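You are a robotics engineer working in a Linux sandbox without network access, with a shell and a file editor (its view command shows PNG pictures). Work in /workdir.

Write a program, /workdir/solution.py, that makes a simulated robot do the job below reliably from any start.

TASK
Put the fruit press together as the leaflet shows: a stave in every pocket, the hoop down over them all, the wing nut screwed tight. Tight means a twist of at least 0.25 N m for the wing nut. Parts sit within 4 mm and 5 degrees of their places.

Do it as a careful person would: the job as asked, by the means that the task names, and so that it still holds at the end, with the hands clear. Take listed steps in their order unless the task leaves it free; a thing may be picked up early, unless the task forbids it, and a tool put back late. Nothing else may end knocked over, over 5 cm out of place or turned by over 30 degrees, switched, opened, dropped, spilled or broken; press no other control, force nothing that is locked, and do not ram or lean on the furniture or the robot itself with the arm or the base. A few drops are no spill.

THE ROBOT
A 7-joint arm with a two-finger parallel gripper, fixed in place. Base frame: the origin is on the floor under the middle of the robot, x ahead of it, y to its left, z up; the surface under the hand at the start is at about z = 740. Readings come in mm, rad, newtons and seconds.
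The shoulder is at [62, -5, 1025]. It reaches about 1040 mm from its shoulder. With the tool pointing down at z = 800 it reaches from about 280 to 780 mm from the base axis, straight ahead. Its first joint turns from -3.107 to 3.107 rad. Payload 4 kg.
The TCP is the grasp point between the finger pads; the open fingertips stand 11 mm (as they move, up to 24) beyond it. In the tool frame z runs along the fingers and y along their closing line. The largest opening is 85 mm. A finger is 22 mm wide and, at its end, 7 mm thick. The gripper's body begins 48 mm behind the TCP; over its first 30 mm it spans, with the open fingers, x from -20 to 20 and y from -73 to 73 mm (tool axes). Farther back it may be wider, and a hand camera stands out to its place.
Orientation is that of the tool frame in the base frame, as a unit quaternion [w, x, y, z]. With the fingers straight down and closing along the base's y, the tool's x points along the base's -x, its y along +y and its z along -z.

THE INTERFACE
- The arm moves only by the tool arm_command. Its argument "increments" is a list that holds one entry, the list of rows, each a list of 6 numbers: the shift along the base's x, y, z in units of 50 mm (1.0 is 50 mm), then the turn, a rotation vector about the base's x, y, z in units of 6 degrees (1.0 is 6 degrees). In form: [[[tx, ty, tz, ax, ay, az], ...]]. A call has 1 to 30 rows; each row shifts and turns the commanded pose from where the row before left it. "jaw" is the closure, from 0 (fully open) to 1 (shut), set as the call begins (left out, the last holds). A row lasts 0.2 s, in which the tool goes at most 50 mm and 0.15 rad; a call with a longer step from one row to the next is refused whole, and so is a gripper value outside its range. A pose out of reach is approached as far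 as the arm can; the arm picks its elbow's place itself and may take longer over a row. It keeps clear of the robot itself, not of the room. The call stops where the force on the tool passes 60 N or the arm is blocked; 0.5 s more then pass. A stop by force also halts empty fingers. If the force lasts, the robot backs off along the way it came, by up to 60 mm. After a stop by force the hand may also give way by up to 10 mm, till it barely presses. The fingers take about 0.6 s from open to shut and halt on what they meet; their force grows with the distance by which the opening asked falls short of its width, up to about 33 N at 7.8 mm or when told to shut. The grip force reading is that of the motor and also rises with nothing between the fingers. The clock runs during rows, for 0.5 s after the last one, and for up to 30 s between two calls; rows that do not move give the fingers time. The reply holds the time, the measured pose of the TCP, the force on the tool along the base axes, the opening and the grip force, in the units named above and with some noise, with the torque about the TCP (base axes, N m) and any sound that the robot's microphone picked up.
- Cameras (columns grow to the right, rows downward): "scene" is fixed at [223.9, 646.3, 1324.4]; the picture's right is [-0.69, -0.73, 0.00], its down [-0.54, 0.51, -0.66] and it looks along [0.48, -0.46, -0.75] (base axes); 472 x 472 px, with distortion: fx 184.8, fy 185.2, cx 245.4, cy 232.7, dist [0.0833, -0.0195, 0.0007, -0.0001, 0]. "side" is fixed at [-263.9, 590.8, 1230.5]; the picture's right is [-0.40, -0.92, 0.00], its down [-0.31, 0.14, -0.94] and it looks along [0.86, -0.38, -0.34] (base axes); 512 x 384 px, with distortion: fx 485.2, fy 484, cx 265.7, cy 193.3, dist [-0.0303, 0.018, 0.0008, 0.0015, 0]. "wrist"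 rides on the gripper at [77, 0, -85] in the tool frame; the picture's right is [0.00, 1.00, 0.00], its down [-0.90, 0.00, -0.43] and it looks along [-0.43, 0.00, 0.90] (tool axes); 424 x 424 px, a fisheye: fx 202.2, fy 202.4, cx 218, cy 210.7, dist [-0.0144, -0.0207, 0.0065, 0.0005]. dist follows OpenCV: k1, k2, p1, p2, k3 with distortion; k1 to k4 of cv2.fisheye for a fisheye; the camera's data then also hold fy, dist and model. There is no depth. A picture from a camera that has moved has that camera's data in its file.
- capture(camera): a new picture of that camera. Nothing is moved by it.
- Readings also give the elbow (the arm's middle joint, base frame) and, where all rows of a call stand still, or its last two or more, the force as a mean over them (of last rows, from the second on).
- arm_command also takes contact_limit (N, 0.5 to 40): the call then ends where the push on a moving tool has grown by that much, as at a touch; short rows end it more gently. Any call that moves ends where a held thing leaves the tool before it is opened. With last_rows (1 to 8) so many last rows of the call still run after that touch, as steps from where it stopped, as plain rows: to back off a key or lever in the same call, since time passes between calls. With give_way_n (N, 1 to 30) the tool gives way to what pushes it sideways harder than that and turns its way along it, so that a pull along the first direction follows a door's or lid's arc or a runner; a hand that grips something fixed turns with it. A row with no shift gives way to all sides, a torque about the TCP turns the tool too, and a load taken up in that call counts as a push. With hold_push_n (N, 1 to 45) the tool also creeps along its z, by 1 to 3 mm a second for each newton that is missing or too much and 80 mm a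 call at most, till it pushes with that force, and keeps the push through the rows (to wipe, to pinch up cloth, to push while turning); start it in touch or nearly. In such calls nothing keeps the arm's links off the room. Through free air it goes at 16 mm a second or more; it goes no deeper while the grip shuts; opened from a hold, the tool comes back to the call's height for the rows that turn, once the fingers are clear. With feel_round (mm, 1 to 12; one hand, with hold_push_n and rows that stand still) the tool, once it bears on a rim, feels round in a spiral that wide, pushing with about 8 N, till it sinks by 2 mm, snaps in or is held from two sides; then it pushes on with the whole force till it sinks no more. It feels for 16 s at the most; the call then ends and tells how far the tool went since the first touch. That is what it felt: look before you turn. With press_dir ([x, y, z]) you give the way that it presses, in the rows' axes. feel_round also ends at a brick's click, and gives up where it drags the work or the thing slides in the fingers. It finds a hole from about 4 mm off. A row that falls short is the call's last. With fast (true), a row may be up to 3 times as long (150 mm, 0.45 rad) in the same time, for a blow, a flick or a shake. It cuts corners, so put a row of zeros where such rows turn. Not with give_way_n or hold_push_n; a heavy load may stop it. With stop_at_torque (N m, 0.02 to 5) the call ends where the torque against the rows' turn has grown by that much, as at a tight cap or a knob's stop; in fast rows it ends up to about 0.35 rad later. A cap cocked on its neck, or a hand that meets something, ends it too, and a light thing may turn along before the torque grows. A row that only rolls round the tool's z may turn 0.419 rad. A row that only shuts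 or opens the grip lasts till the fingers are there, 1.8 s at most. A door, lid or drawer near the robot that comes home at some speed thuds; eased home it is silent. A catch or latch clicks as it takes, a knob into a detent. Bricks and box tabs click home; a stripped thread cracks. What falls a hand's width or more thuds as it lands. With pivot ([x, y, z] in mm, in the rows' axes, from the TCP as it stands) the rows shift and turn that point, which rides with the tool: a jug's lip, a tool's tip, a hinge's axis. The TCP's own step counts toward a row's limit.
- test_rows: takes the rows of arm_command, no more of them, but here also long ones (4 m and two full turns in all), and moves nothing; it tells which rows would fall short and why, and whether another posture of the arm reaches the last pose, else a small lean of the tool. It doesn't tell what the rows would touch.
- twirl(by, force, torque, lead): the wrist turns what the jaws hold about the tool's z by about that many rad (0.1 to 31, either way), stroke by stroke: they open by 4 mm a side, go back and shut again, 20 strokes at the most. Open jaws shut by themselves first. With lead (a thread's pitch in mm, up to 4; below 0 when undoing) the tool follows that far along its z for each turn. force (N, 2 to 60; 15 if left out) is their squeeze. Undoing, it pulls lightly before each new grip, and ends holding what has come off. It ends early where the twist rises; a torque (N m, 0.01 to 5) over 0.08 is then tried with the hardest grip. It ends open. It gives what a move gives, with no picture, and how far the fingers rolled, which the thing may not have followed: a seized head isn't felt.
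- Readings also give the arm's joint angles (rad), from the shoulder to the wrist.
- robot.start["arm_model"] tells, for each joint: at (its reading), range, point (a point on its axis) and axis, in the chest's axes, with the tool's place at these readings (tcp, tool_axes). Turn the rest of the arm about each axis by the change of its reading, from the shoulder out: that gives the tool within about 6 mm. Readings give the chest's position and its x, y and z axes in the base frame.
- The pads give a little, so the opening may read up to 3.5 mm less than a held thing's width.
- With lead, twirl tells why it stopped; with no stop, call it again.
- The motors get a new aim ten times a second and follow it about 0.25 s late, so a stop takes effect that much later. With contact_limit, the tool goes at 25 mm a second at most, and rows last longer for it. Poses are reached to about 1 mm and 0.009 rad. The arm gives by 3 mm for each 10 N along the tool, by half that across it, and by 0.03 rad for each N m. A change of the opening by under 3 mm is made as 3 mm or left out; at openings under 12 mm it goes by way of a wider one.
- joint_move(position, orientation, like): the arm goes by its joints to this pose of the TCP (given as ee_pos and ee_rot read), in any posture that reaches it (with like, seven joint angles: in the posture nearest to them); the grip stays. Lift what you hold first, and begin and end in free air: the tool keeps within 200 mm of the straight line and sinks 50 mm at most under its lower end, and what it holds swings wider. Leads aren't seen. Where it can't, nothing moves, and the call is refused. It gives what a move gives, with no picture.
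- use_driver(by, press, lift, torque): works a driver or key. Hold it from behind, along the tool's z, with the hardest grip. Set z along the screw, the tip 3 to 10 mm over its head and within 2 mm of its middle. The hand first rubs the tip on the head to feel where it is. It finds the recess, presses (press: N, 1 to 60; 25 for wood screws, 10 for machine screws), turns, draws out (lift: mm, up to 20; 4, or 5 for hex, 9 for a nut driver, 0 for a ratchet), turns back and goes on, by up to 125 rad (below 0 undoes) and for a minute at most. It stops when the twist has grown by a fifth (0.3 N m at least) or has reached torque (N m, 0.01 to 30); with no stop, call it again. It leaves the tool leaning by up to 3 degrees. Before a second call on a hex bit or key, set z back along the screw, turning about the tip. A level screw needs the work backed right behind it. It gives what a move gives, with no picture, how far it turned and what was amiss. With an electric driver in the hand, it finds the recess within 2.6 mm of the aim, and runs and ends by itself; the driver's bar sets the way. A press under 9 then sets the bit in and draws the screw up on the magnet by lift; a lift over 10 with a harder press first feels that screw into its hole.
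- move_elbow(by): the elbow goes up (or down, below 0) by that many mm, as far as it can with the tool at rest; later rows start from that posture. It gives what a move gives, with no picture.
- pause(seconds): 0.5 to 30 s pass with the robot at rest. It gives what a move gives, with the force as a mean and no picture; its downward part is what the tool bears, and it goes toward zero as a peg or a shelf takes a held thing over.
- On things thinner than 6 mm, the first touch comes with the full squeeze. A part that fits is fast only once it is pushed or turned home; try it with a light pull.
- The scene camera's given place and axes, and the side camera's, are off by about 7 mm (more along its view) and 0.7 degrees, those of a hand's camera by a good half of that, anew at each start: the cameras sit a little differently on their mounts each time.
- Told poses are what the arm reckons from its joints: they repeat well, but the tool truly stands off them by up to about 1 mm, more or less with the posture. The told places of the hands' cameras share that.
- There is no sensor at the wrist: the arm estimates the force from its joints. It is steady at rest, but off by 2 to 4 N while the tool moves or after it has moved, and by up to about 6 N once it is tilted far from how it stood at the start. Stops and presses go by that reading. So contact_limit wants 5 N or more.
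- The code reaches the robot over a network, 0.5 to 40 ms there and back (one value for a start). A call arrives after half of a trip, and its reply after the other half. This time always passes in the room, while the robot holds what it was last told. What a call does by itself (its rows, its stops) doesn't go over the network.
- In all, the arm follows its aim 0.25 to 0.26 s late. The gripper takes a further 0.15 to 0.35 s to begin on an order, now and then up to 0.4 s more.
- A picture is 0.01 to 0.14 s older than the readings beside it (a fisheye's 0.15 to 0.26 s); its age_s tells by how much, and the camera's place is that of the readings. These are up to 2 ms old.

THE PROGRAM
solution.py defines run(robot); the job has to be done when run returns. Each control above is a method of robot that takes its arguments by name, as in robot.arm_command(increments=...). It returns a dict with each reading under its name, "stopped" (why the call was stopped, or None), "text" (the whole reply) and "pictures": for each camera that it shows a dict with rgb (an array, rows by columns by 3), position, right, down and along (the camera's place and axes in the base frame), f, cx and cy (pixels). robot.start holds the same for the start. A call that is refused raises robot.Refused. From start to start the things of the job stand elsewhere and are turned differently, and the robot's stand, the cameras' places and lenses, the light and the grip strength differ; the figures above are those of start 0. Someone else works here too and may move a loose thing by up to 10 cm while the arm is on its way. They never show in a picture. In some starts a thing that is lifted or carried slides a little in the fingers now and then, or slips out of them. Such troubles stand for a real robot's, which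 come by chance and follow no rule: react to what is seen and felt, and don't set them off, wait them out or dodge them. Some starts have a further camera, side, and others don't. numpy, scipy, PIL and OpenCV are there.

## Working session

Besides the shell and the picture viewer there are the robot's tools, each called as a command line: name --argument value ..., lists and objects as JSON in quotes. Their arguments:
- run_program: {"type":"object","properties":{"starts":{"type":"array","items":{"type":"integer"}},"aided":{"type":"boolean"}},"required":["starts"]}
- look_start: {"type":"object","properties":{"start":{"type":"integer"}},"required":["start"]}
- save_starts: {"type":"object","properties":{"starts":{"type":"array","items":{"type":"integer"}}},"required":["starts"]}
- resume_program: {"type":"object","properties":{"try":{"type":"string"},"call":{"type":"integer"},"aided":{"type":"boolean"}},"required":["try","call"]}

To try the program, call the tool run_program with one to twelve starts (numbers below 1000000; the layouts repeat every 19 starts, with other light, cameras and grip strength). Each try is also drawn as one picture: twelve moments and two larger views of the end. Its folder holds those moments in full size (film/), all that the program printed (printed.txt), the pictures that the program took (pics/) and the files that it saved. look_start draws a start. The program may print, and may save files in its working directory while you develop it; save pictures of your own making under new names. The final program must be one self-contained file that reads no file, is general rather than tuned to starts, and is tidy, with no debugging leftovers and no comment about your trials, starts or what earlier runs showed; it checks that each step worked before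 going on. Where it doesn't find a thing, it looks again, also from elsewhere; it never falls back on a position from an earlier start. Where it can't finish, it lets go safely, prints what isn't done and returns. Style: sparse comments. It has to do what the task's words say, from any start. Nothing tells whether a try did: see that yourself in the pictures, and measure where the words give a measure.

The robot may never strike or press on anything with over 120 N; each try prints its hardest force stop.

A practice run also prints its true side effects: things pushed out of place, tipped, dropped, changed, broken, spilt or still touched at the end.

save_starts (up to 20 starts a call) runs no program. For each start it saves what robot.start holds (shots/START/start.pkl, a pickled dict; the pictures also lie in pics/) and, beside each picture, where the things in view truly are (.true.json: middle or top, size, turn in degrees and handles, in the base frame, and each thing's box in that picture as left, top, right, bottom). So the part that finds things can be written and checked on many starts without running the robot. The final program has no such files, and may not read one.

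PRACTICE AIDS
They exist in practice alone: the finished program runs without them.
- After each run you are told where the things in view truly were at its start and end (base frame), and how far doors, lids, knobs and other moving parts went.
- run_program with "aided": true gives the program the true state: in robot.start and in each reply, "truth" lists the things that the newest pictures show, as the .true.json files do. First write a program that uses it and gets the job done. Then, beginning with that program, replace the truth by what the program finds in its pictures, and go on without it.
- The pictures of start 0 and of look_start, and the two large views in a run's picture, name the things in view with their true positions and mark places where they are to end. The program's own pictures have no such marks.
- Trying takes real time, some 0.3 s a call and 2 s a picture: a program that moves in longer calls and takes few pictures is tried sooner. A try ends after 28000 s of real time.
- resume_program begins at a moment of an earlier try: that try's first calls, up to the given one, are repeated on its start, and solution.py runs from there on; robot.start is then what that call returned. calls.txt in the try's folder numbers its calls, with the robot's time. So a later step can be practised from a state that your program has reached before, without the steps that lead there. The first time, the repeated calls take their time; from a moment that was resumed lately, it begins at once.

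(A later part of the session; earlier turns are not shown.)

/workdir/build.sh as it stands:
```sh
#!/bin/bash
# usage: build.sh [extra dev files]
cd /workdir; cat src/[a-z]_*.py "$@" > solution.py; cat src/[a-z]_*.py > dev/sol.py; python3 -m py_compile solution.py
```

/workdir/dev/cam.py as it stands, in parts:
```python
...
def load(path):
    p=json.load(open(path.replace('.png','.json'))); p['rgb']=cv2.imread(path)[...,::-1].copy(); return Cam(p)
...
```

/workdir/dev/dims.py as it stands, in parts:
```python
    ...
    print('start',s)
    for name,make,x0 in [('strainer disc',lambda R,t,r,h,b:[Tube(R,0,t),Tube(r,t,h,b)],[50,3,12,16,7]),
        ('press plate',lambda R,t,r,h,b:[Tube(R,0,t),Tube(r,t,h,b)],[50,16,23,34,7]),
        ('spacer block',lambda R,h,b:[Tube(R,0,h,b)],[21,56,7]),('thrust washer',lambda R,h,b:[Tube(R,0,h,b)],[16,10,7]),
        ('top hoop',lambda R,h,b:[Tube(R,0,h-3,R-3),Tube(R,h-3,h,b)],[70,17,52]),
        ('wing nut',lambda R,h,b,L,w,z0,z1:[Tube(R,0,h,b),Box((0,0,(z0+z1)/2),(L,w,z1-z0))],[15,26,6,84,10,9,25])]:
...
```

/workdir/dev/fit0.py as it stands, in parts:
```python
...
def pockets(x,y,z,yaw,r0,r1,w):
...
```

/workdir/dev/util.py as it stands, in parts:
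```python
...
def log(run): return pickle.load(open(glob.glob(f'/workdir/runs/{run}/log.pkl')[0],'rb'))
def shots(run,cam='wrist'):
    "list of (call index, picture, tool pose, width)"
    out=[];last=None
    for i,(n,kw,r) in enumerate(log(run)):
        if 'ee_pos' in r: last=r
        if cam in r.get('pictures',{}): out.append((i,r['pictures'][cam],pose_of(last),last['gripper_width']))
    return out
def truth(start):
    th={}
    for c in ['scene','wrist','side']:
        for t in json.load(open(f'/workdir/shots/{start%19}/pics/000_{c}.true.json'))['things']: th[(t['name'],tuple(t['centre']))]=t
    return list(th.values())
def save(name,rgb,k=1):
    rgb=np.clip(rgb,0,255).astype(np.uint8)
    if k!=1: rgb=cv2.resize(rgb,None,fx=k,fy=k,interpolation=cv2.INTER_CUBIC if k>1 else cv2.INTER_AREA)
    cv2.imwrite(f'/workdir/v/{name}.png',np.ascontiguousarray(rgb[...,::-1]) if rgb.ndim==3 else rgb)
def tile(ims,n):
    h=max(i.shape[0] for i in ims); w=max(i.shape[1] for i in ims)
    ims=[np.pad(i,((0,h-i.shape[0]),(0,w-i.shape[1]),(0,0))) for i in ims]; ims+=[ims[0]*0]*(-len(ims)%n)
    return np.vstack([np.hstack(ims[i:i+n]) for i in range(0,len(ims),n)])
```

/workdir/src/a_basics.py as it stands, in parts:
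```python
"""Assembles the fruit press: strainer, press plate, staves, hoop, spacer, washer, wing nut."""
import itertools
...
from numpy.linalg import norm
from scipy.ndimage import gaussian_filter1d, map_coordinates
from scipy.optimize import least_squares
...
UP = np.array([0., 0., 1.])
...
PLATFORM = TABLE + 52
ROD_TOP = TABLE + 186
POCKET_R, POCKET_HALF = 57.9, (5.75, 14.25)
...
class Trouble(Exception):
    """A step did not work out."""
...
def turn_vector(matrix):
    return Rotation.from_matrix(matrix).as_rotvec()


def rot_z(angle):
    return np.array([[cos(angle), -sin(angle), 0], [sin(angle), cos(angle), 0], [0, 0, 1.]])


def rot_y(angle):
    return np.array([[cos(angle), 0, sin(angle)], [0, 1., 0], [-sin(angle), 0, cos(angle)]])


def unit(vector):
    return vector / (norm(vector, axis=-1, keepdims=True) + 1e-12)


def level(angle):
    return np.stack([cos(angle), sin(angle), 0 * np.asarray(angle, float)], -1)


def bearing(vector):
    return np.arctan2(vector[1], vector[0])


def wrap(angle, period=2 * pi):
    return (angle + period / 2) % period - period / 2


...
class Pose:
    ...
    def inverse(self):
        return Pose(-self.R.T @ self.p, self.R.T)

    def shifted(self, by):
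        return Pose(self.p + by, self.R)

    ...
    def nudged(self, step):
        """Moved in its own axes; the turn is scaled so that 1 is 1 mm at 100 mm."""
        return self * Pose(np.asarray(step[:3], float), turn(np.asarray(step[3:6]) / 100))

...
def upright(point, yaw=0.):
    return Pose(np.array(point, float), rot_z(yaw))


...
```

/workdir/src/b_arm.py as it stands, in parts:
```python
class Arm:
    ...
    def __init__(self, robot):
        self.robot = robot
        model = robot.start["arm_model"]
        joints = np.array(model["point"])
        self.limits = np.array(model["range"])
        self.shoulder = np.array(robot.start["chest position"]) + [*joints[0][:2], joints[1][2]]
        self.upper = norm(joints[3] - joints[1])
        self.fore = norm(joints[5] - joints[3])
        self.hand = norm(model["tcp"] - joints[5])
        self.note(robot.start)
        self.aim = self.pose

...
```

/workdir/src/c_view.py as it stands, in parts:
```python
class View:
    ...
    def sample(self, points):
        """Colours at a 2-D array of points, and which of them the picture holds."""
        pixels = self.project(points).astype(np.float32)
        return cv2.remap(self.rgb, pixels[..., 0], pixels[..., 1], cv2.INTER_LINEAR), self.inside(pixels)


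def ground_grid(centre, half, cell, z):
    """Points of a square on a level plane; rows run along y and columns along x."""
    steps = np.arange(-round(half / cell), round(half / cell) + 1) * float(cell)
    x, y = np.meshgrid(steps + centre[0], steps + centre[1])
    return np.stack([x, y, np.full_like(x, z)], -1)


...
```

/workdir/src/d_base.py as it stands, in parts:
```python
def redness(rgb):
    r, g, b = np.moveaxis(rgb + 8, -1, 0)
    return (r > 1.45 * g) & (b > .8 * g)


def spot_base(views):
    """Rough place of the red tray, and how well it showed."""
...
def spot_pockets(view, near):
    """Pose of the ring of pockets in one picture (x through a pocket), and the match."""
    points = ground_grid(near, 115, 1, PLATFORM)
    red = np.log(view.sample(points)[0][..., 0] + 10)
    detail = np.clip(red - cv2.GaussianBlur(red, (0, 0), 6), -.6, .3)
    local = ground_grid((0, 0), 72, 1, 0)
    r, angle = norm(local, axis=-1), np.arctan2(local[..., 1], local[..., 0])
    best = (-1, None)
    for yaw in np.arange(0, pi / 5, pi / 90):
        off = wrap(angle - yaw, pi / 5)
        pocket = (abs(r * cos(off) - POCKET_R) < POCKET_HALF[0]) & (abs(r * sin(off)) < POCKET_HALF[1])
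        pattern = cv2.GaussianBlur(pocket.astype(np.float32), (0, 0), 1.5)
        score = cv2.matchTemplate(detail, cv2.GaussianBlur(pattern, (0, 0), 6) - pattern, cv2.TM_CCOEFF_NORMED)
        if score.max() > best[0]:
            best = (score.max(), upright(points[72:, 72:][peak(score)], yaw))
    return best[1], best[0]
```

View /workdir/v/t.png

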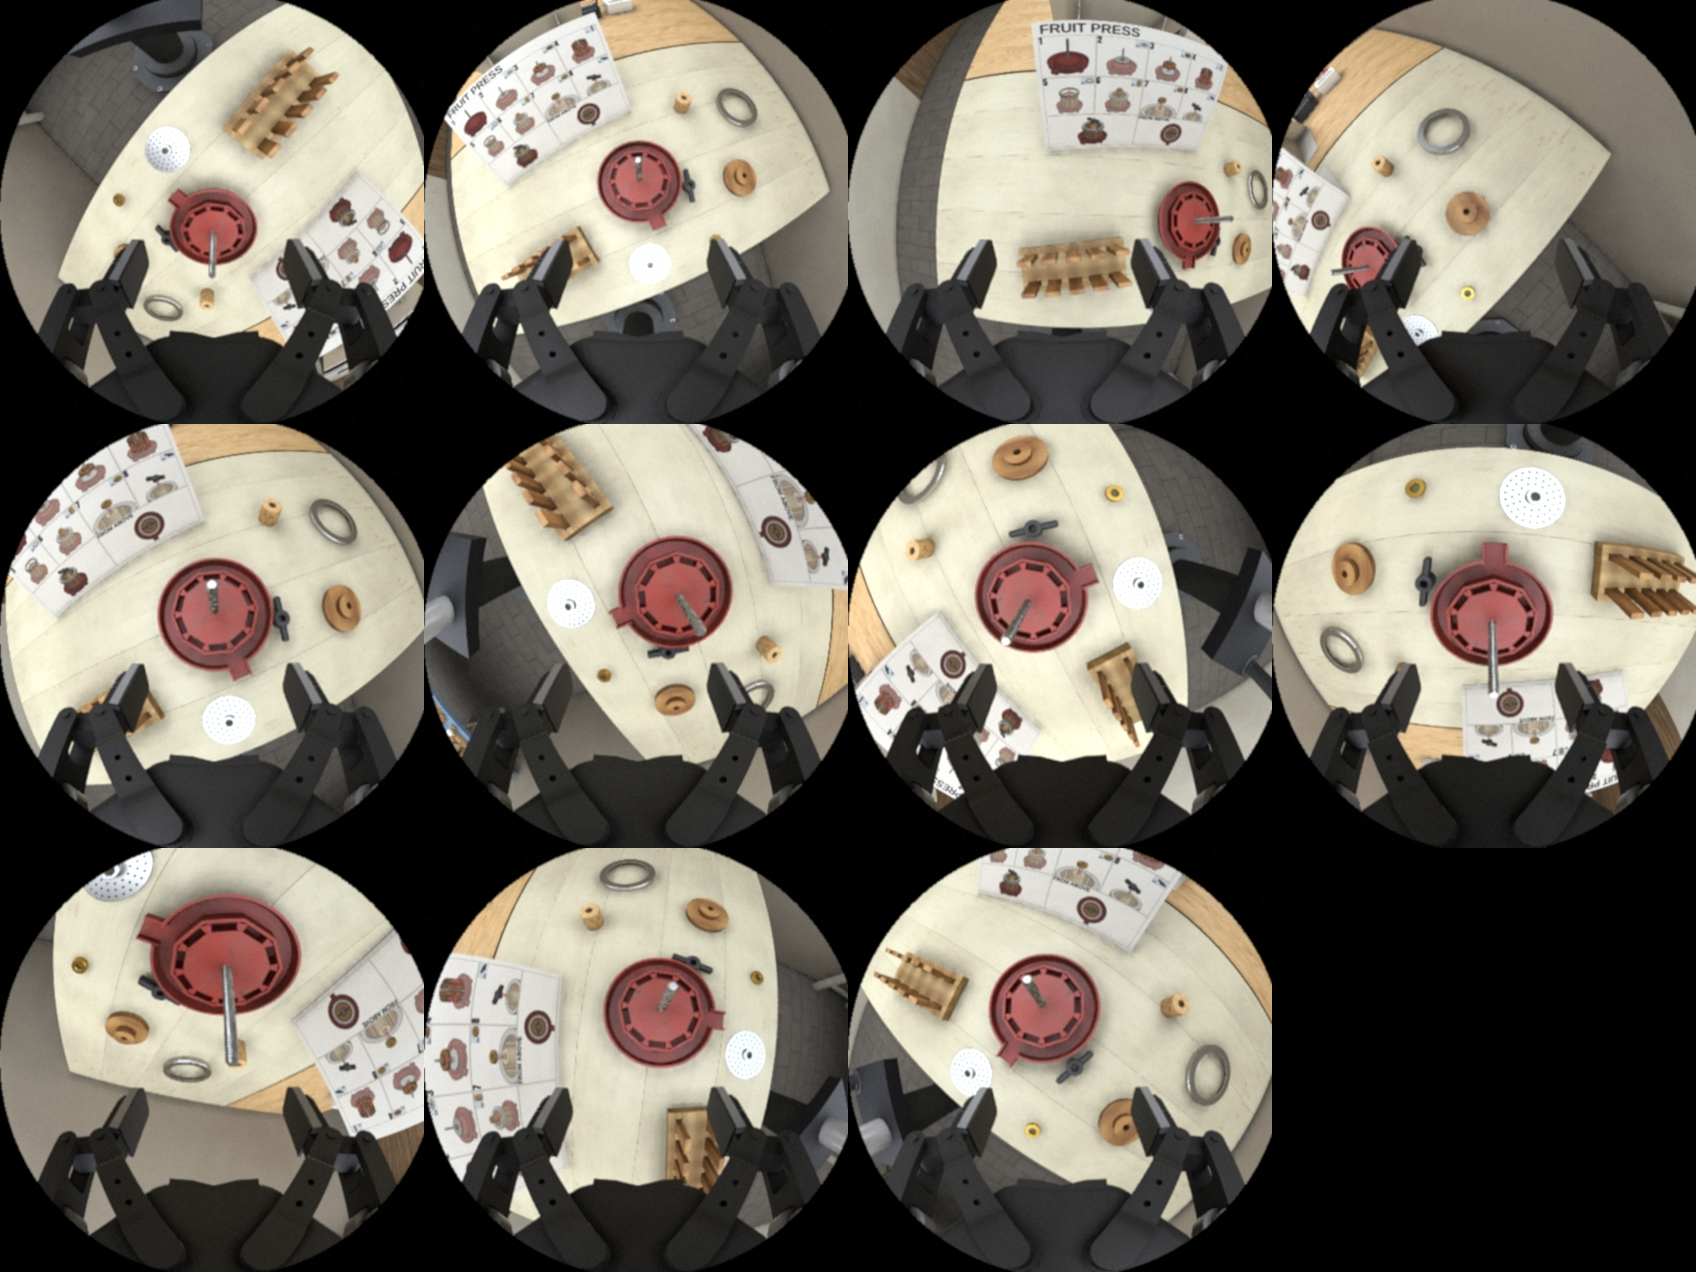

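```bash
cd /workdir; git init -q 2>/dev/null; printf 'runs\nshots\nv\npics\nstart0\n__pycache__\n*.pkl\n' > .gitignore; git mv -k src/b_arm.py src/c_arm.py 2>/dev/null; [ -f src/b_arm.py ] && mv src/b_arm.py src/c_arm.py; mv src/c_view.py src/d_view.py; mv src/d_base.py src/e_base.py
cat > src/b_solids.py <<'E'
def slab_distance(over):
    return norm(np.maximum(over, 0), axis=-1) + np.minimum(over.max(-1), 0)


def spread(low, high, gap):
    return np.linspace(low, high, int(np.ceil((high - low) / gap)) + 1)


def circle(radius, z, gap=4.):
    """Points and tangents."""
    out = level(np.linspace(0, 2 * pi, int(12 + 2 * pi * radius / gap), endpoint=False))
    return radius * out + z * UP, np.cross(UP, out)


@dataclass
class Tube:
    radius: float
    bottom: float
    top: float
    bore: float = 0.

    def distance(self, points):
        r, z = np.hypot(points[..., 0], points[..., 1]), points[..., 2]
        radial = np.maximum(r - self.radius, self.bore - r) if self.bore else r - self.radius
        return slab_distance(np.stack([radial, np.maximum(self.bottom - z, z - self.top)], -1))

    def blocks(self, points, eye, grow):
        ray = eye - points + 1e-9
        ends = ([self.bottom - grow, self.top + grow] - points[:, 2:]) / ray[:, 2:]
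        first, last = np.clip(np.sort(ends, 1), 0, 1).T
        nearest = np.clip(-(points * ray)[:, :2].sum(1) / (ray[:, :2] ** 2).sum(1), first, last)
        r = norm(points[:, :2] + np.array([nearest, first, last])[..., None] * ray[:, :2], axis=-1)
        return (first < last) & (r[0] < self.radius + grow) & (r.max(0) > self.bore - grow)

    def edges(self, eye):
        lines = [circle(self.radius, z) for z in (self.bottom, self.top)]
        if self.bore:
            lines.append(circle(self.bore, self.top if eye[2] > (self.bottom + self.top) / 2 else self.bottom))
        away = np.hypot(eye[0], eye[1])
        if away > 1.5 * self.radius:
            heights = np.arange(self.bottom + 3, self.top - 2.5, 3)[:, None] * UP
            for side in (-1, 1):
                out = level(bearing(eye) + side * np.arccos(self.radius / away))
                lines.append((self.radius * out + heights, UP + 0 * heights))
        return lines

    def skin(self, gap):
        return np.concatenate([circle(self.radius, z, gap)[0] for z in spread(self.bottom, self.top, gap)]
                              + [circle(r, z, gap)[0] for r in spread(self.bore, self.radius, gap)[:-1]
                                 for z in (self.bottom, self.top)])


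@dataclass
class Box:
    centre: tuple
    size: tuple
    yaw: float = 0.

    def distance(self, points):
        return slab_distance(abs((points - self.centre) @ rot_z(self.yaw)) - np.array(self.size) / 2)

    def blocks(self, points, eye, grow):
        R, half = rot_z(self.yaw), np.array(self.size) / 2 + grow
        ends = (np.array([-half, half])[:, None] - (points - self.centre) @ R) / ((eye - points) @ R + 1e-9)
        return np.maximum(ends.min(0).max(1), 0) < np.minimum(ends.max(0).min(1), 1)

    def edges(self, eye):
        lines, R = [], rot_z(self.yaw)
        for axis, a, b in itertools.product(range(3), (-.5, .5), (-.5, .5)):
            count = int(np.clip(self.size[axis] / 2.5, 3, 24))
            local = np.roll(np.c_[(np.arange(count) + 1) / (count + 1) - .5, [[a, b]] * count], axis, 1)
            lines.append((local * self.size @ R.T + self.centre, np.tile(R[:, axis], (count, 1))))
        return lines

    def skin(self, gap):
        local = np.array(list(itertools.product(*(spread(-side / 2, side / 2, gap) for side in self.size))))
        return local[(abs(local) > np.array(self.size) / 2 - .01).any(1)] @ rot_z(self.yaw).T + self.centre


@dataclass
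class Body:
    """Solids in their own frame, at a pose."""
    solids: list
    pose: Pose

    def at(self, pose):
        return type(self)(self.solids, pose)

    def distance(self, points):
        local = self.pose.inverse()(points)
        return np.min([solid.distance(local) for solid in self.solids], 0)

    def hides(self, points, eye, grow=-.15):
        back = self.pose.inverse()
        return np.any([solid.blocks(back(points), back(eye), grow) for solid in self.solids], 0)

    def edges(self, eye):
        """Points and tangents, in the body's frame, of the edges that show from an eye."""
        lines = [line for solid in self.solids for line in solid.edges(self.pose.inverse()(eye))]
        points, tangents = (np.concatenate(column) for column in zip(*lines))
        shown = ~self.hides(self.pose(points), eye)
        return points[shown], tangents[shown]

    def skin(self, gap=6.):
        return self.pose(np.concatenate([solid.skin(gap) for solid in self.solids]))


def fingertip(width):
    """How far the fingertips stand beyond the TCP."""
    return np.sqrt(57.1 ** 2 - (width / 2 - 5.3) ** 2) - 32.5


def gripper_solids(width):
    """Palm, links and fingers in the tool frame."""
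    gap, tip, knee = width / 2, fingertip(width), 64 + 9 * width / 85
    solids = [Box((0, 0, -66), (40, 76, 38))]
    for side in (-1, 1):
        solids += [Box((0, side * (gap + 3.5), tip - 19), (22, 7, 38)),
                   Box((0, side * (gap + 10), tip - 24), (17, 7, 34)),
                   Box((0, side * (gap + 16), tip - 45), (30, 32, 18)),
                   Box((0, side * (gap + 12 + knee) / 2, tip - 76), (30, knee - gap - 12, 44))]
    return solids


WRIST = [Tube(39, -215, -82), Tube(48, -340, -215), Box((-44, 0, -99), (24, 28, 46)),
         Box((83, 0, -96), (34, 28, 36)), Box((55, 0, -110), (36, 12, 24)), Box((58, 0, -146), (48, 98, 32))]
SHAPES = {
    "strainer": [Tube(50, 0, 3, 12.2), Tube(12.2, 3, 16, 6.8)],
    "press plate": [Tube(50, 0, 15, 23.5), Tube(23.5, 15, 34, 6.8)],
    "stave": [Box((0, 0, 52.5), (10, 27, 105))],
    "hoop": [Tube(70, 0, 17, 66), Tube(70, 14, 17, 52)],
    "spacer": [Tube(21, 0, 56, 6.8)],
    "washer": [Tube(16, 0, 10, 7)],
    "wing nut": [Tube(14.8, 0, 26, 6), Box((0, 0, 17.8), (84, 10, 16.4))],
    "holder": [Box((0, 0, 15), (100, 230, 30))],
    "base": [Tube(97, -32, -6, 92), Tube(92, -52, -22), Tube(68, -22, 0), Box((108, 0, -18), (34, 36, 24)),
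             Tube(6, 0, ROD_TOP - PLATFORM)],
}


E
cat > src/d_view.py <<'E'
class View:
    """A picture and its camera; one from the hand also knows the tool's pose and the opening."""

    def __init__(self, picture, tool=None, width=85., mount=None):
        u, _, vt = np.linalg.svd(np.array([picture["right"], picture["down"], picture["along"]], float).T)
        self.pose = tool * mount if mount else Pose(np.array(picture["position"], float), u @ vt)
        self.tool = tool
        self.gripper = [Body(gripper_solids(width), tool)] if tool else []
        self.rgb = np.asarray(picture["rgb"], np.float32)
        self.splines = [spline_filter(plane, output=np.float32) for plane in np.moveaxis(self.rgb, -1, 0)]
        self.focal = np.array([picture["f"], picture.get("fy", picture["f"])])
        self.centre = np.array([picture["cx"], picture["cy"]])
        self.dist = np.array(picture.get("dist", np.zeros(5)), float)
        self.fisheye = picture.get("model") == "fisheye"

    def project(self, points):
        x, y, z = np.moveaxis((points - self.pose.p) @ self.pose.R, -1, 0)
        if self.fisheye:
            r = np.hypot(x, y) + 1e-9
            t = np.arctan2(r, z)
            gain = t * np.polyval([*self.dist[3::-1], 1], np.minimum(t, 1.3) ** 2) / r
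            return np.stack([x * gain, y * gain], -1) * self.focal + self.centre
        k1, k2, p1, p2, k3 = self.dist
        x, y = x / np.maximum(z, 1), y / np.maximum(z, 1)
        r2 = np.minimum(x * x + y * y, 3.5)
        gain = np.polyval([k3, k2, k1, 1], r2)
        return np.stack([x * gain + 2 * p1 * x * y + p2 * (r2 + 2 * x * x),
                         y * gain + 2 * p2 * x * y + p1 * (r2 + 2 * y * y)], -1) * self.focal + self.centre

    def inside(self, pixels):
        rows, columns = self.rgb.shape[:2]
        ok = (pixels > 2).all(-1) & (pixels < [columns - 3, rows - 3]).all(-1)
        return ok & (norm(pixels - self.centre, axis=-1) < columns / 2 - 10) if self.fisheye else ok

    def shows(self, points, blockers=()):
        """Which of the points are in the picture and not behind anything known."""
        shown = self.inside(self.project(points))
        for body in [*self.gripper, *blockers]:
            shown &= ~body.hides(points, self.pose.p, 1.5)
        return shown

    def sample(self, points):
        """Colours at a 2-D array of points, and which of them the picture holds."""
        pixels = self.project(points).astype(np.float32)
        return cv2.remap(self.rgb, pixels[..., 0], pixels[..., 1], cv2.INTER_LINEAR), self.inside(pixels)

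    def find_edges(self, points, tangents, reach, rising=False):
        """The picture's edges within reach of the given ones: pixels, normals, strengths.

        With `rising`, only those count that get redder to the right of the tangent, seen from above."""
        pixels = self.project(points)
        along = unit(self.project(points + .5 * tangents) - pixels)
        normals = np.c_[-along[:, 1], along[:, 0]]
        steps = np.arange(-reach - 1.5, reach + 1.51, .25)
        spots = (pixels[:, None, None] + steps[:, None, None] * normals[:, None, None]
                 + np.array([-.7, 0, .7])[:, None] * along[:, None, None])
        colours = np.stack([map_coordinates(plane, spots[..., ::-1].T, prefilter=False).T.mean(2)
                            for plane in self.splines], -1)
        slopes = 4 * gaussian_filter1d(colours, 2, axis=1, order=1)[:, 5:-5]
        slope = np.maximum(slopes[..., 0], 0) if rising else norm(slopes, axis=-1)
        steps = steps[5:-5]
        crest = (slope[:, 1:-1] > slope[:, :-2]) & (slope[:, 1:-1] >= slope[:, 2:])
        worth = crest * np.sqrt(slope[:, 1:-1]) * np.exp(-.7 * (steps[1:-1] / reach) ** 2)
        rows, best = np.arange(len(points)), worth.argmax(1) + 1
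        before, top, after = (slope[rows, best + k] for k in (-1, 0, 1))
        offset = steps[best] + .125 * np.clip((before - after) / (before - 2 * top + after - 1e-9), -1, 1)
        return pixels + offset[:, None] * normals, normals, top * crest.any(1)


class Match:
    """A body's edges paired with those of one picture."""

    def __init__(self, view, body, reach, blockers=()):
        points, tangents = body.edges(view.pose.p)
        shown = view.shows(body.pose(points), blockers)
        self.view, self.points, self.share = view, points[shown], shown.sum() / max(len(shown), 1)
        self.pixels, self.normals, strength = view.find_edges(
            body.pose(self.points), tangents[shown] @ body.pose.R.T, reach, isinstance(body, Pockets))
        self.weights = np.clip((strength - 2) / 8, 0, 1)

    def misses(self, pose):
        return ((self.view.project(pose(self.points)) - self.pixels) * self.normals).sum(1)


def fit(body, views, freedom, reaches=(4, 3, 2, 1.5), blockers=()):
    """Draws a body onto the pictures' edges; `freedom` is how far it may be off along and about its axes.

    Returns the moved body and the share of its edges that the pictures bear out."""
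    start, free = body.pose, np.flatnonzero(freedom)
    basis, x = np.diag(np.array(freedom, float))[free], np.zeros(len(free))
    for reach in reaches:
        matches = [Match(view, body, reach, blockers) for view in views]
        if sum(len(match.points) for match in matches) < 12:
            return body, 0.

        def residuals(x):
            pose = start.nudged(x @ basis)
            misses = np.concatenate([match.weights * match.misses(pose) for match in matches])
            return np.r_[np.sign(misses) * np.sqrt(np.log1p((3.5 * misses / reach) ** 2)), x]

        x = least_squares(residuals, x, max_nfev=15).x
        body = body.at(start.nudged(x @ basis))
    borne = [match.weights * np.exp(-match.misses(body.pose) ** 2) for match in matches]
    return body, np.concatenate(borne).mean()


def ground_grid(centre, half, cell, z):
    """Points of a square on a level plane; rows run along y and columns along x."""
    steps = np.arange(-round(half / cell), round(half / cell) + 1) * float(cell)
    x, y = np.meshgrid(steps + centre[0], steps + centre[1])
    return np.stack([x, y, np.full_like(x, z)], -1)


def peak(score):
    return np.unravel_index(np.argmax(score), score.shape)


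E
python3 - <<'E'
import re
s=open('/workdir/src/e_base.py').read().rstrip()+'\n'
s='''class Pockets(Body):
    """The base as the camera measures it: by the rims of its pockets. Its x points along the spout."""

    def edges(self, eye):
        deep, wide = POCKET_HALF
        rim = [(POCKET_R + side * deep, along, 0, side) for side in (-1, 1) for along in np.linspace(-10, 10, 7)]
        rim += [(POCKET_R + along, side * wide, -side, 0) for side in (-1, 1) for along in (-1.7, 0, 1.7)]
        points, tangents = (np.c_[half, np.zeros(len(rim))] for half in np.hsplit(np.array(rim), 2))
        turns = [rot_z((k + .5) * pi / 5).T for k in range(10)]
        points, tangents = (np.concatenate([column @ R for R in turns]) for column in (points, tangents))
        shown = ~self.hides(self.pose(points), eye)
        return points[shown], tangents[shown]


'''+s.replace("(x through a pocket)","(x between two of them)").replace("off = wrap(angle - yaw, pi / 5)","off = wrap(angle - yaw - pi / 10, pi / 5)")
s+='''

def calibrate(views, mount, near):
    """Finds the base, and where the hand camera truly sits, from pictures taken from several sides."""
    spotted = [(view, *spot_pockets(view, near)) for view in views]
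    spotted = [(view, pose) for view, pose, score in spotted if score > .45]
    if len(spotted) < 4:
        raise Trouble("the pockets do not show")
    first = spotted[0][1]
    matches = []
    for view, pose in spotted:
        guess = Pockets(SHAPES["base"], upright(pose.p, first.yaw + wrap(pose.yaw - first.yaw, pi / 5)))
        matches.append(Match(view, fit(guess, [view], (9, 9, 9, 0, 0, 9), (2.5, 2, 1.5))[0], 1.5))

    def residuals(x):
        base = first.nudged([x[0], x[1], 0, 0, 0, x[2]])
        for view in views:
            view.pose = (view.tool * mount.nudged(x[3:9])).shifted(x[9] * UP)
        misses = [match.weights * (match.misses(base) + x[10]) for match in matches]
        return np.concatenate(misses + [x[3:10] / [20, 20, 20, 4, 4, 4, 2]])

    x = least_squares(residuals, least_squares(residuals, np.zeros(11)).x, loss="cauchy", f_scale=.3).x
    base, mount = first.nudged([x[0], x[1], -x[9], 0, 0, x[2]]), mount.nudged(x[3:9])
    for view in views:
        view.pose = view.tool * mount
    spouts = [base.nudged([0, 0, 0, 0, 0, 100 * k * pi / 5]) for k in range(10)]
    lip = ground_grid((111, 0), 8, 2, -16)
    spout = max(spouts, key=lambda pose: sum(redness(view.sample(pose(lip))[0]).sum() for view in views))
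    return Pockets(SHAPES["base"], spout), mount


'''
open('/workdir/src/e_base.py','w').write(s)
s=open('/workdir/src/a_basics.py').read()
s=s.replace("gaussian_filter1d, map_coordinates","gaussian_filter1d, map_coordinates, spline_filter")
open('/workdir/src/a_basics.py','w').write(s)
E
cat >> dev/util.py <<'E'
def views(run,mount=None):
    S=shots(run); m=S[0][2].inverse()*View(S[0][1]).pose
    out=[]
    for i,p,t,w in S:
        v=View(p,t,w,mount or m); v.call=i; out.append(v)
    return out,m
def overlay(v,bodies,k=3,centre=None,half=None,blockers=(),hidden=False):
    im=cv2.resize(np.clip(v.rgb,0,255).astype(np.uint8),None,fx=k,fy=k,interpolation=cv2.INTER_CUBIC)
    cols=[(0,255,0),(0,128,255),(255,0,255),(255,255,0),(0,255,255)]
    for j,b in enumerate(bodies):
        P=b.pose(b.edges(v.pose.p)[0])
        if not hidden: P=P[v.shows(P,blockers)]
        for u in (v.project(P)+.5)*k-.5: cv2.circle(im,tuple(np.round(u*16).astype(int)),16,cols[j%5],-1,cv2.LINE_AA,4)
    if centre is not None:
        c=np.round((v.project(np.array(centre,float))+.5)*k).astype(int); h=half*k; c=np.clip(c,0,im.shape[0]); im=np.pad(im,((h,h),(h,h),(0,0)))[c[1]:c[1]+2*h,c[0]:c[0]+2*h]
    return im
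NAMES={'strainer disc':'strainer','press plate':'press plate','oak stave':'stave','top hoop':'hoop','spacer block':'spacer','thrust washer':'washer','wing nut':'wing nut','stave holder':'holder'}
def true_body(t):
    n=NAMES[t['name']]; return n,Body(SHAPES[n],upright([*t['centre'][:2],t['foot_top_z'][0]],radians(t['yaw']+(90 if n in('stave','holder') else 0))))
E
./build.sh; cd dev; cat > cal2.py <<'E'
from util import *
import time
for s in (0,5,8,9,10,14):
    V,m=views(f'004_start{s}'); b,_=spot_base(V[1:2]); t=time.time()
    for use in (range(1,11),(1,2,3,5,6,7),(1,2,3,4,5,6,8)):
        for v in V: v.pose=v.tool*m
        base,mount=calibrate([V[i] for i in use],m,b)
        d=m.inverse()*mount
        print(s,base.pose.p,np.degrees(base.pose.yaw).round(1),d.p,turn_vector(d.R)*100,round(time.time()-t,1))
        if len(use)==10: pickle.dump((base,mount),open(f'cal{s}.pkl','wb'))
    base,mount=pickle.load(open(f'cal{s}.pkl','rb'))
    for v in V: v.pose=v.tool*mount
    for t in truth(s):
        if t['name'] in NAMES and t['name']!='oak stave':
            n,B=true_body(t); F,q=fit(B,V[1:],(5,5,0,0,0,10 if n=='wing nut' else 0),blockers=[base]); print('   ',n,(F.pose.p-B.pose.p)[:2],round(q,2),end='')
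    print()
E
python3 cal2.py
```

```text
0 [636.23 240.54 791.26] -135.0 [1.43 1.55 2.03] [-0.8   0.42  0.81] 0.9
0 [636.38 240.62 790.79] -135.1 [1.52 2.06 2.23] [-0.64  0.38  0.8 ] 1.5
0 [636.21 240.68 791.07] -135.1 [1.6  1.03 1.97] [-0.91  0.34  0.79] 2.1
    strainer [-0.5  -0.02] 0.73    press plate [-0.94  0.09] 0.77    spacer [-1.43 -0.93] 0.84    washer [-0.71  0.39] 0.74    hoop [-2.11 -0.09] 0.7    wing nut [-0.69  0.65] 0.68
5 [529.41 275.83 792.62] -135.0 [ 4.67 -4.94 -6.27] [ 0.34 -0.25  0.59] 1.0
5 [529.43 276.18 792.45] -135.0 [ 5.01 -3.8  -6.08] [ 0.64 -0.31  0.5 ] 1.6
5 [529.59 275.74 792.53] -135.1 [ 4.69 -4.96 -6.11] [ 0.39 -0.21  0.7 ] 2.3
    strainer [-1.51 -0.14] 0.71    press plate [-0.27 -0.96] 0.8    spacer [-0.36 -0.28] 0.8    washer [-0.87  0.55] 0.81    hoop [-1.36  0.11] 0.66    wing nut [-1.05  0.64] 0.73
8 [619.97  19.82 791.49] 179.9 [  2.99  -5.15 -10.92] [-0.51  0.84  1.05] 1.0
8 [619.51  19.87 792.29] 180.0 [  3.5   -5.11 -11.02] [-0.6   0.74  1.03] 1.6
8 [619.63  19.99 792.18] 180.0 [  2.98  -5.64 -11.07] [-0.69  0.82  1.  ] 2.2
    strainer [-0.49  0.62] 0.75    press plate [0.18 0.17] 0.76    spacer [-0.35 -0.18] 0.84    washer [-0.29  0.16] 0.82    hoop [-1.05  0.49] 0.66    wing nut [-0.02 -0.52] 0.66
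9 [ 669.96 -179.74  791.13] 180.0 [-2.82 -1.88 -3.64] [-0.71 -0.54 -0.01] 0.9
9 [ 670.13 -179.65  791.57] 180.0 [-2.55  0.14 -4.03] [-0.24 -0.6  -0.03] 1.4
9 [ 670.   -179.6   791.39] -180.0 [-2.59 -1.47 -3.84] [-0.64 -0.6  -0.03] 2.1
    strainer [0.58 1.31] 0.76    press plate [-0.33  0.73] 0.81    spacer [0.42 0.61] 0.82    washer [-0.41  0.68] 0.85    hoop [-1.39  1.38] 0.72    wing nut [0.09 0.51] 0.75
10 [601.08 345.82 792.18] -135.0 [ 2.81 -4.83  1.93] [-0.46 -0.23  0.16] 0.9
10 [600.98 345.85 792.75] -135.0 [ 3.35 -3.4   1.46] [-0.16 -0.37  0.11] 1.4
10 [601.01 345.74 792.53] -135.0 [ 2.43 -4.6   1.76] [-0.44 -0.17  0.13] 2.0
    strainer [ 0.31 -0.95] 0.78    press plate [ 1.26 -1.85] 0.83    spacer [ 0.04 -0.8 ] 0.86    washer [ 1.44 -0.68] 0.75    hoop [ 0.62 -1.11] 0.74    wing nut [ 0.9  -1.54] 0.78
14 [423.26 381.31 791.82] -135.0 [-1.93  0.52  7.69] [ 0.27  0.77 -0.13] 0.9
14 [423.26 381.43 791.68] -135.0 [-1.89  1.21  7.83] [ 0.46  0.76 -0.14] 1.4
14 [423.35 381.32 791.66] -135.0 [-1.91  0.27  7.84] [ 0.25  0.78 -0.1 ] 2.0
    strainer [-1.42 -0.38] 0.82    press plate [-0.54 -0.97] 0.81    spacer [-1.96 -0.59] 0.86    washer [-1.46  0.25] 0.76    hoop [-1.09 -0.29] 0.73    wing nut [-0.79 -0.89] 0.79
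```

```bash
cd /workdir/dev; python3 - <<'E'
from util import *
L=log('004_start0'); print(L[0][2]['arm_model']['range']); print(L[0][2].keys()); print(L[2][2]['text'])
ims=[]
for s in (0,5,8,9,10,14):
    base,mount=pickle.load(open(f'cal{s}.pkl','rb')); V,_=views(f'004_start{s}',mount)
    # leaflet plane rectified: x = -spout dir
    g=ground_grid((0,0),420,2,-52); im=V[1].sample(base.pose(g))[0]
    for x in (-150,-200): cv2.line(im,(210+x//2,0),(210+x//2,420),(0,255,0),1)
    cv2.line(im,(0,210),(420,210),(0,255,0),1)
    ims.append(im[::-1])
save('t',tile(ims,3))
E
```

```text
[[-3.05433, 3.05433], [-2.19911, 2.19911], [-3.05433, 3.05433], [0.03491, 2.53073], [-3.05433, 3.05433], [-2.04204, 2.04204], [-3.05433, 3.05433]]
dict_keys(['stopped', 'text', 'time', 'ee_pos', 'ee_rot', 'ft_force', 'moment', 'gripper_width', 'gripper_force', 'joint angles', 'elbow', 'chest position', 'chest axes', 'truth', 'pictures', 'arm_model'])
time: 8.7
ee_pos: [523.2, 190.0, 1118.0]
ee_rot: [-0.05, 0.948, 0.186, 0.254]
ft_force: [0.3, -1.0, -0.5]
mean force: [0.28, -1.0, -0.49]
moment: [0.11, 0.17, 0.12]
gripper_width: 85.3
gripper_force: 0.0
joint angles: [0.394, 0.087, 0.009, 1.669, -0.003, 0.86, 0.003]
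elbow: [96.1, 9.0, 1444.0]
joints allow a turn about the tool's z of: [3.142, -3.142]
chest position: [-0.1, 0.1, 1024.9]
chest axes: [[1.0, 0.0, 0.0], [0.0, 1.0, 0.0], [0.0, 0.0, 1.0]]
```

View /workdir/v/t.png

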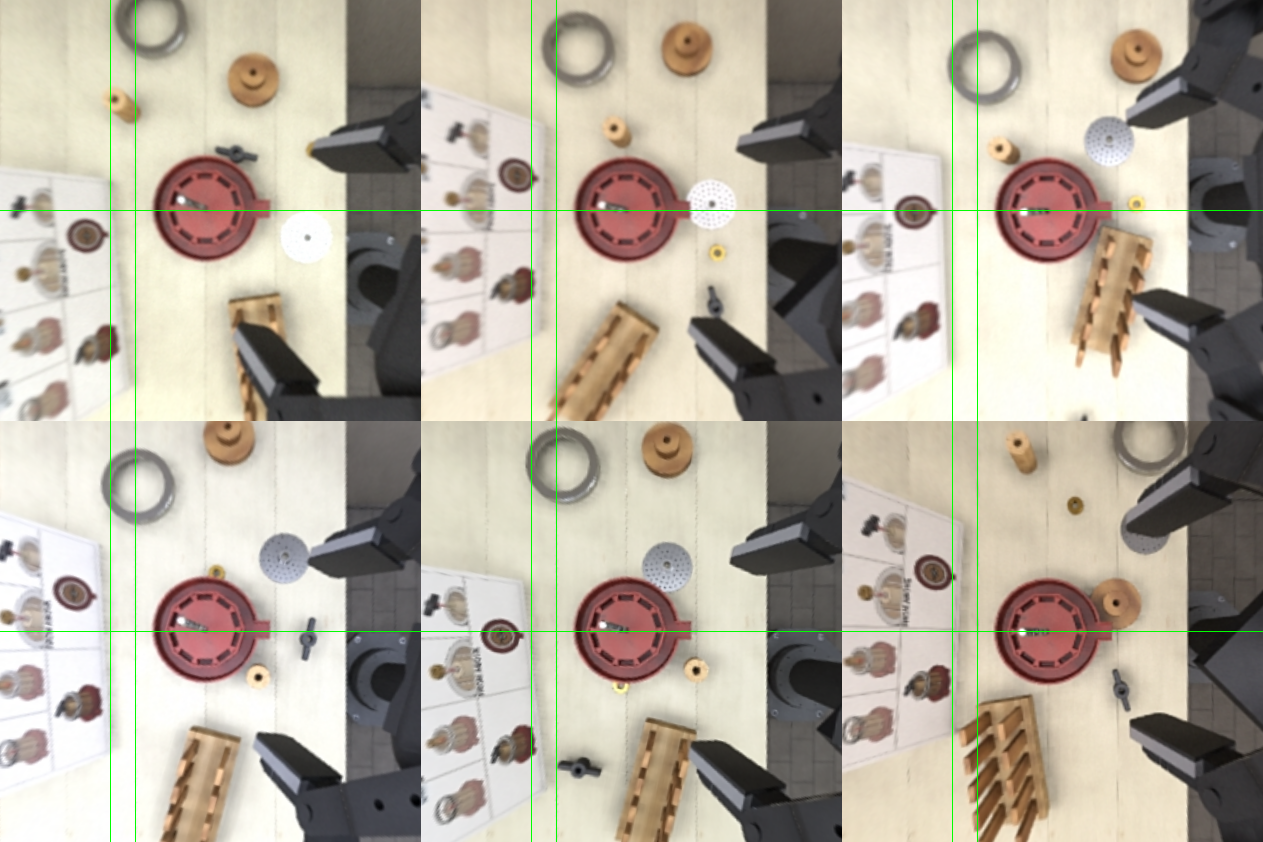

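```bash
cd /workdir/dev; python3 - <<'E'
from util import *
ims=[]
for s in range(19):
    st=pickle.load(open(f'../shots/{s}/start.pkl','rb')); vs={k:View(p) for k,p in st['pictures'].items()}
    b,_=spot_base(list(vs.values()))
    yaw=radians(-135 if s in (0,5,10,14) else 180)
    v=vs['scene']
    g=ground_grid(b,560,3.5,745); im=v.sample(g)[0]
    im=np.ascontiguousarray(im[::-1]); cv2.putText(im,str(s),(5,20),0,.7,(0,255,0),2); ims.append(im)
save('t',tile(ims,5))
E
```

```text
(no output)
```

View /workdir/v/t.png

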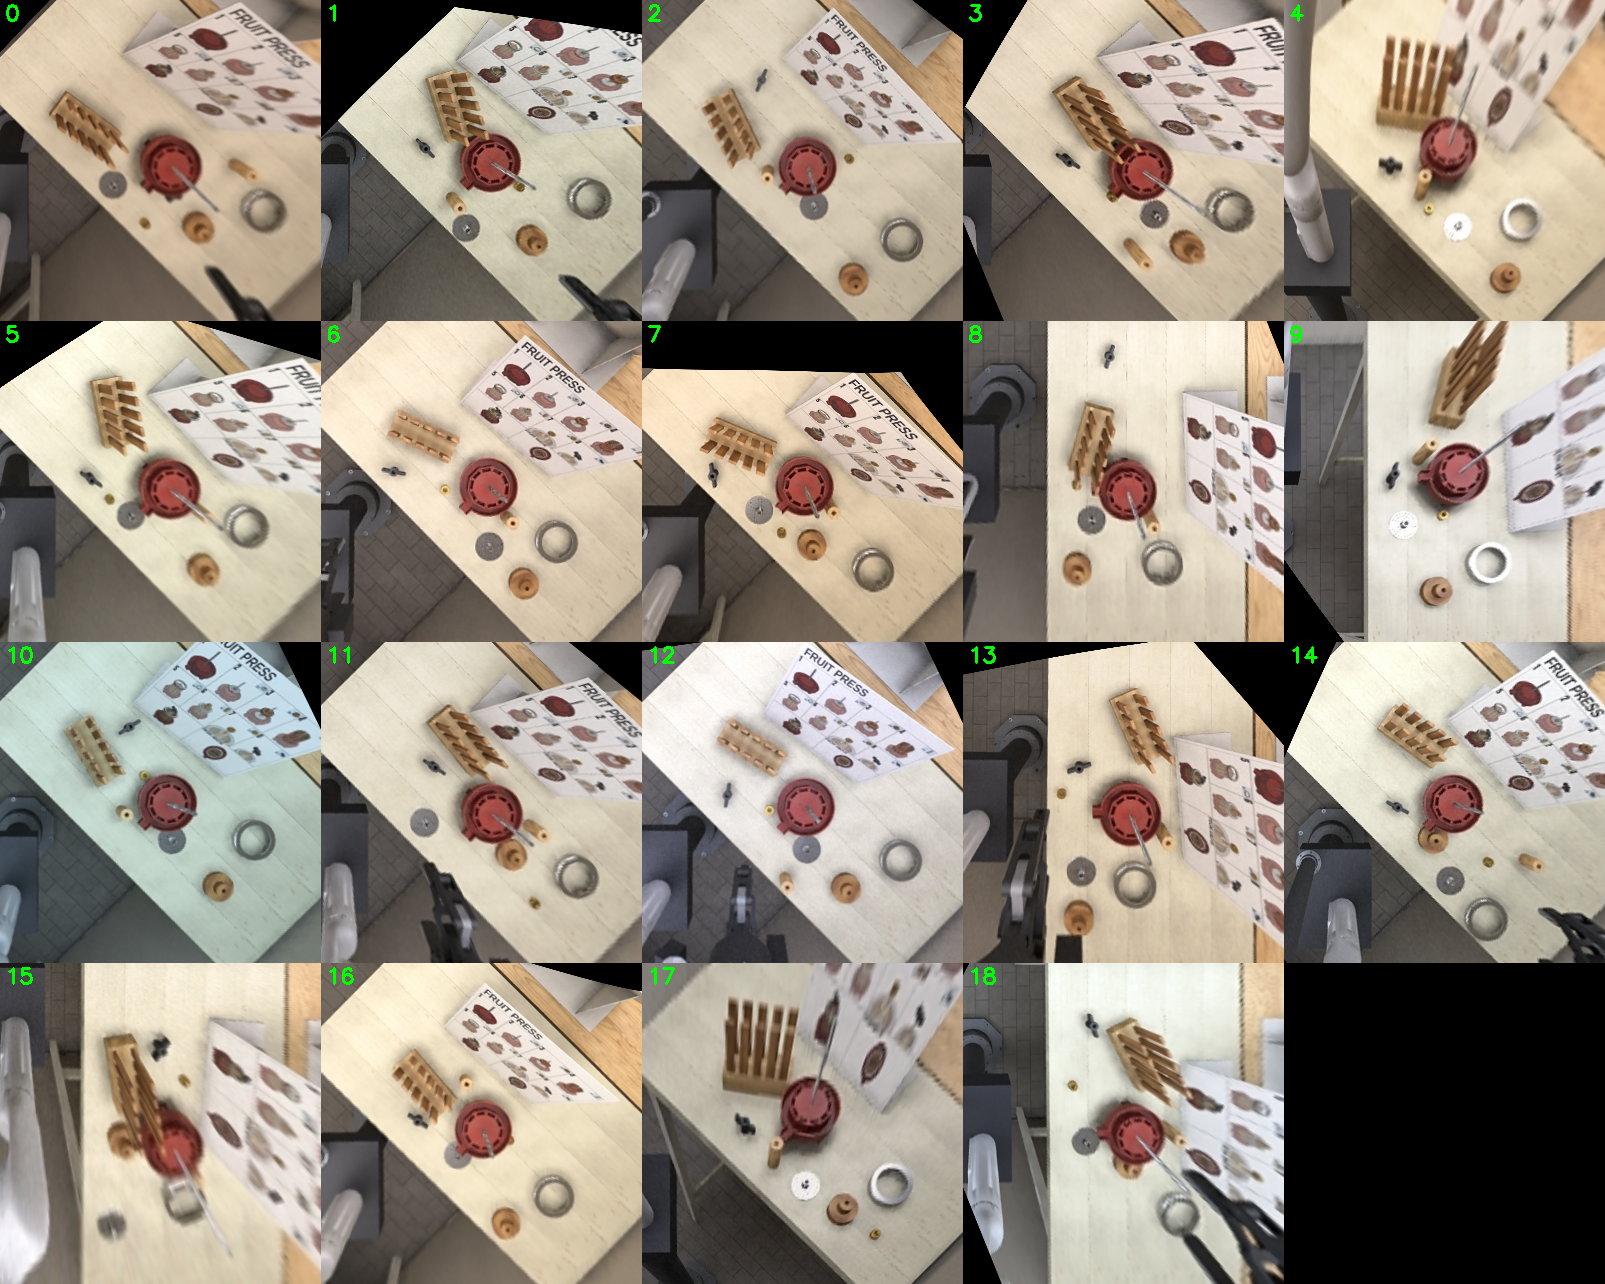

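```bash
cd /workdir/dev; python3 - <<'E'
from util import *
# plane sweep for the leaflet
for s in (0,5,8,9,10,14):
    base,mount=pickle.load(open(f'cal{s}.pkl','rb')); V,_=views(f'004_start{s}',mount)
    U=[V[1],V[2],V[4],V[10]]
    def plane(x): return base.pose*Pose(np.array([-x[0],0,-52.]),rot_z(x[1])@rot_y(x[2]))
    g=ground_grid((0,0),450,2,0)[:, :226]
    def cost(x):
        P=plane(x)(g[110:260,100:210]); ims=[]
        for v in U[:2]:
            im,ok=v.sample(P); im=im[...,1]; ims.append(im-cv2.GaussianBlur(im,(0,0),8))
        return -np.corrcoef(ims[0].ravel(),ims[1].ravel())[0,1]
    best=min(((cost([d,y,t]),d,y,t) for d in range(150,240,10) for y in np.radians([-8,-4,0,4,8]) for t in np.radians([50,55,60,65,70,75])))
    from scipy.optimize import minimize
    x=minimize(lambda x:cost(x*[100,1,1]),np.array(best[1:])/[100,1,1],method='Nelder-Mead'); print(s,x.fun,x.x[0]*100,np.degrees(x.x[1:]))
    im=V[2].sample(plane(x.x*[100,1,1])(ground_grid((0,0),450,2,0)[:, :240]))[0]; im=np.ascontiguousarray(im.transpose(1,0,2)); cv2.line(im,(0,225),(450,225),(0,255,0),1);cv2.line(im,(225,0),(225,240),(0,255,0),1)
    globals().setdefault('I',[]).append(im)
save('t',tile(I,3))
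E
```

```text
0 -0.9790346879174746 193.3881654938999 [ 5.79 59.9 ]
5 -0.9606388036786012 171.8718042957172 [ 0.   59.76]
8 -0.9850833405101833 212.97800883459024 [ 1.27 59.6 ]
9 -0.9840538207115221 208.36312262457417 [ 3.29 59.82]
10 -0.9797466258192552 200.02895652660416 [ 6.42 59.85]
14 -0.9287529644177572 177.47464894911184 [-2.9  59.23]
```

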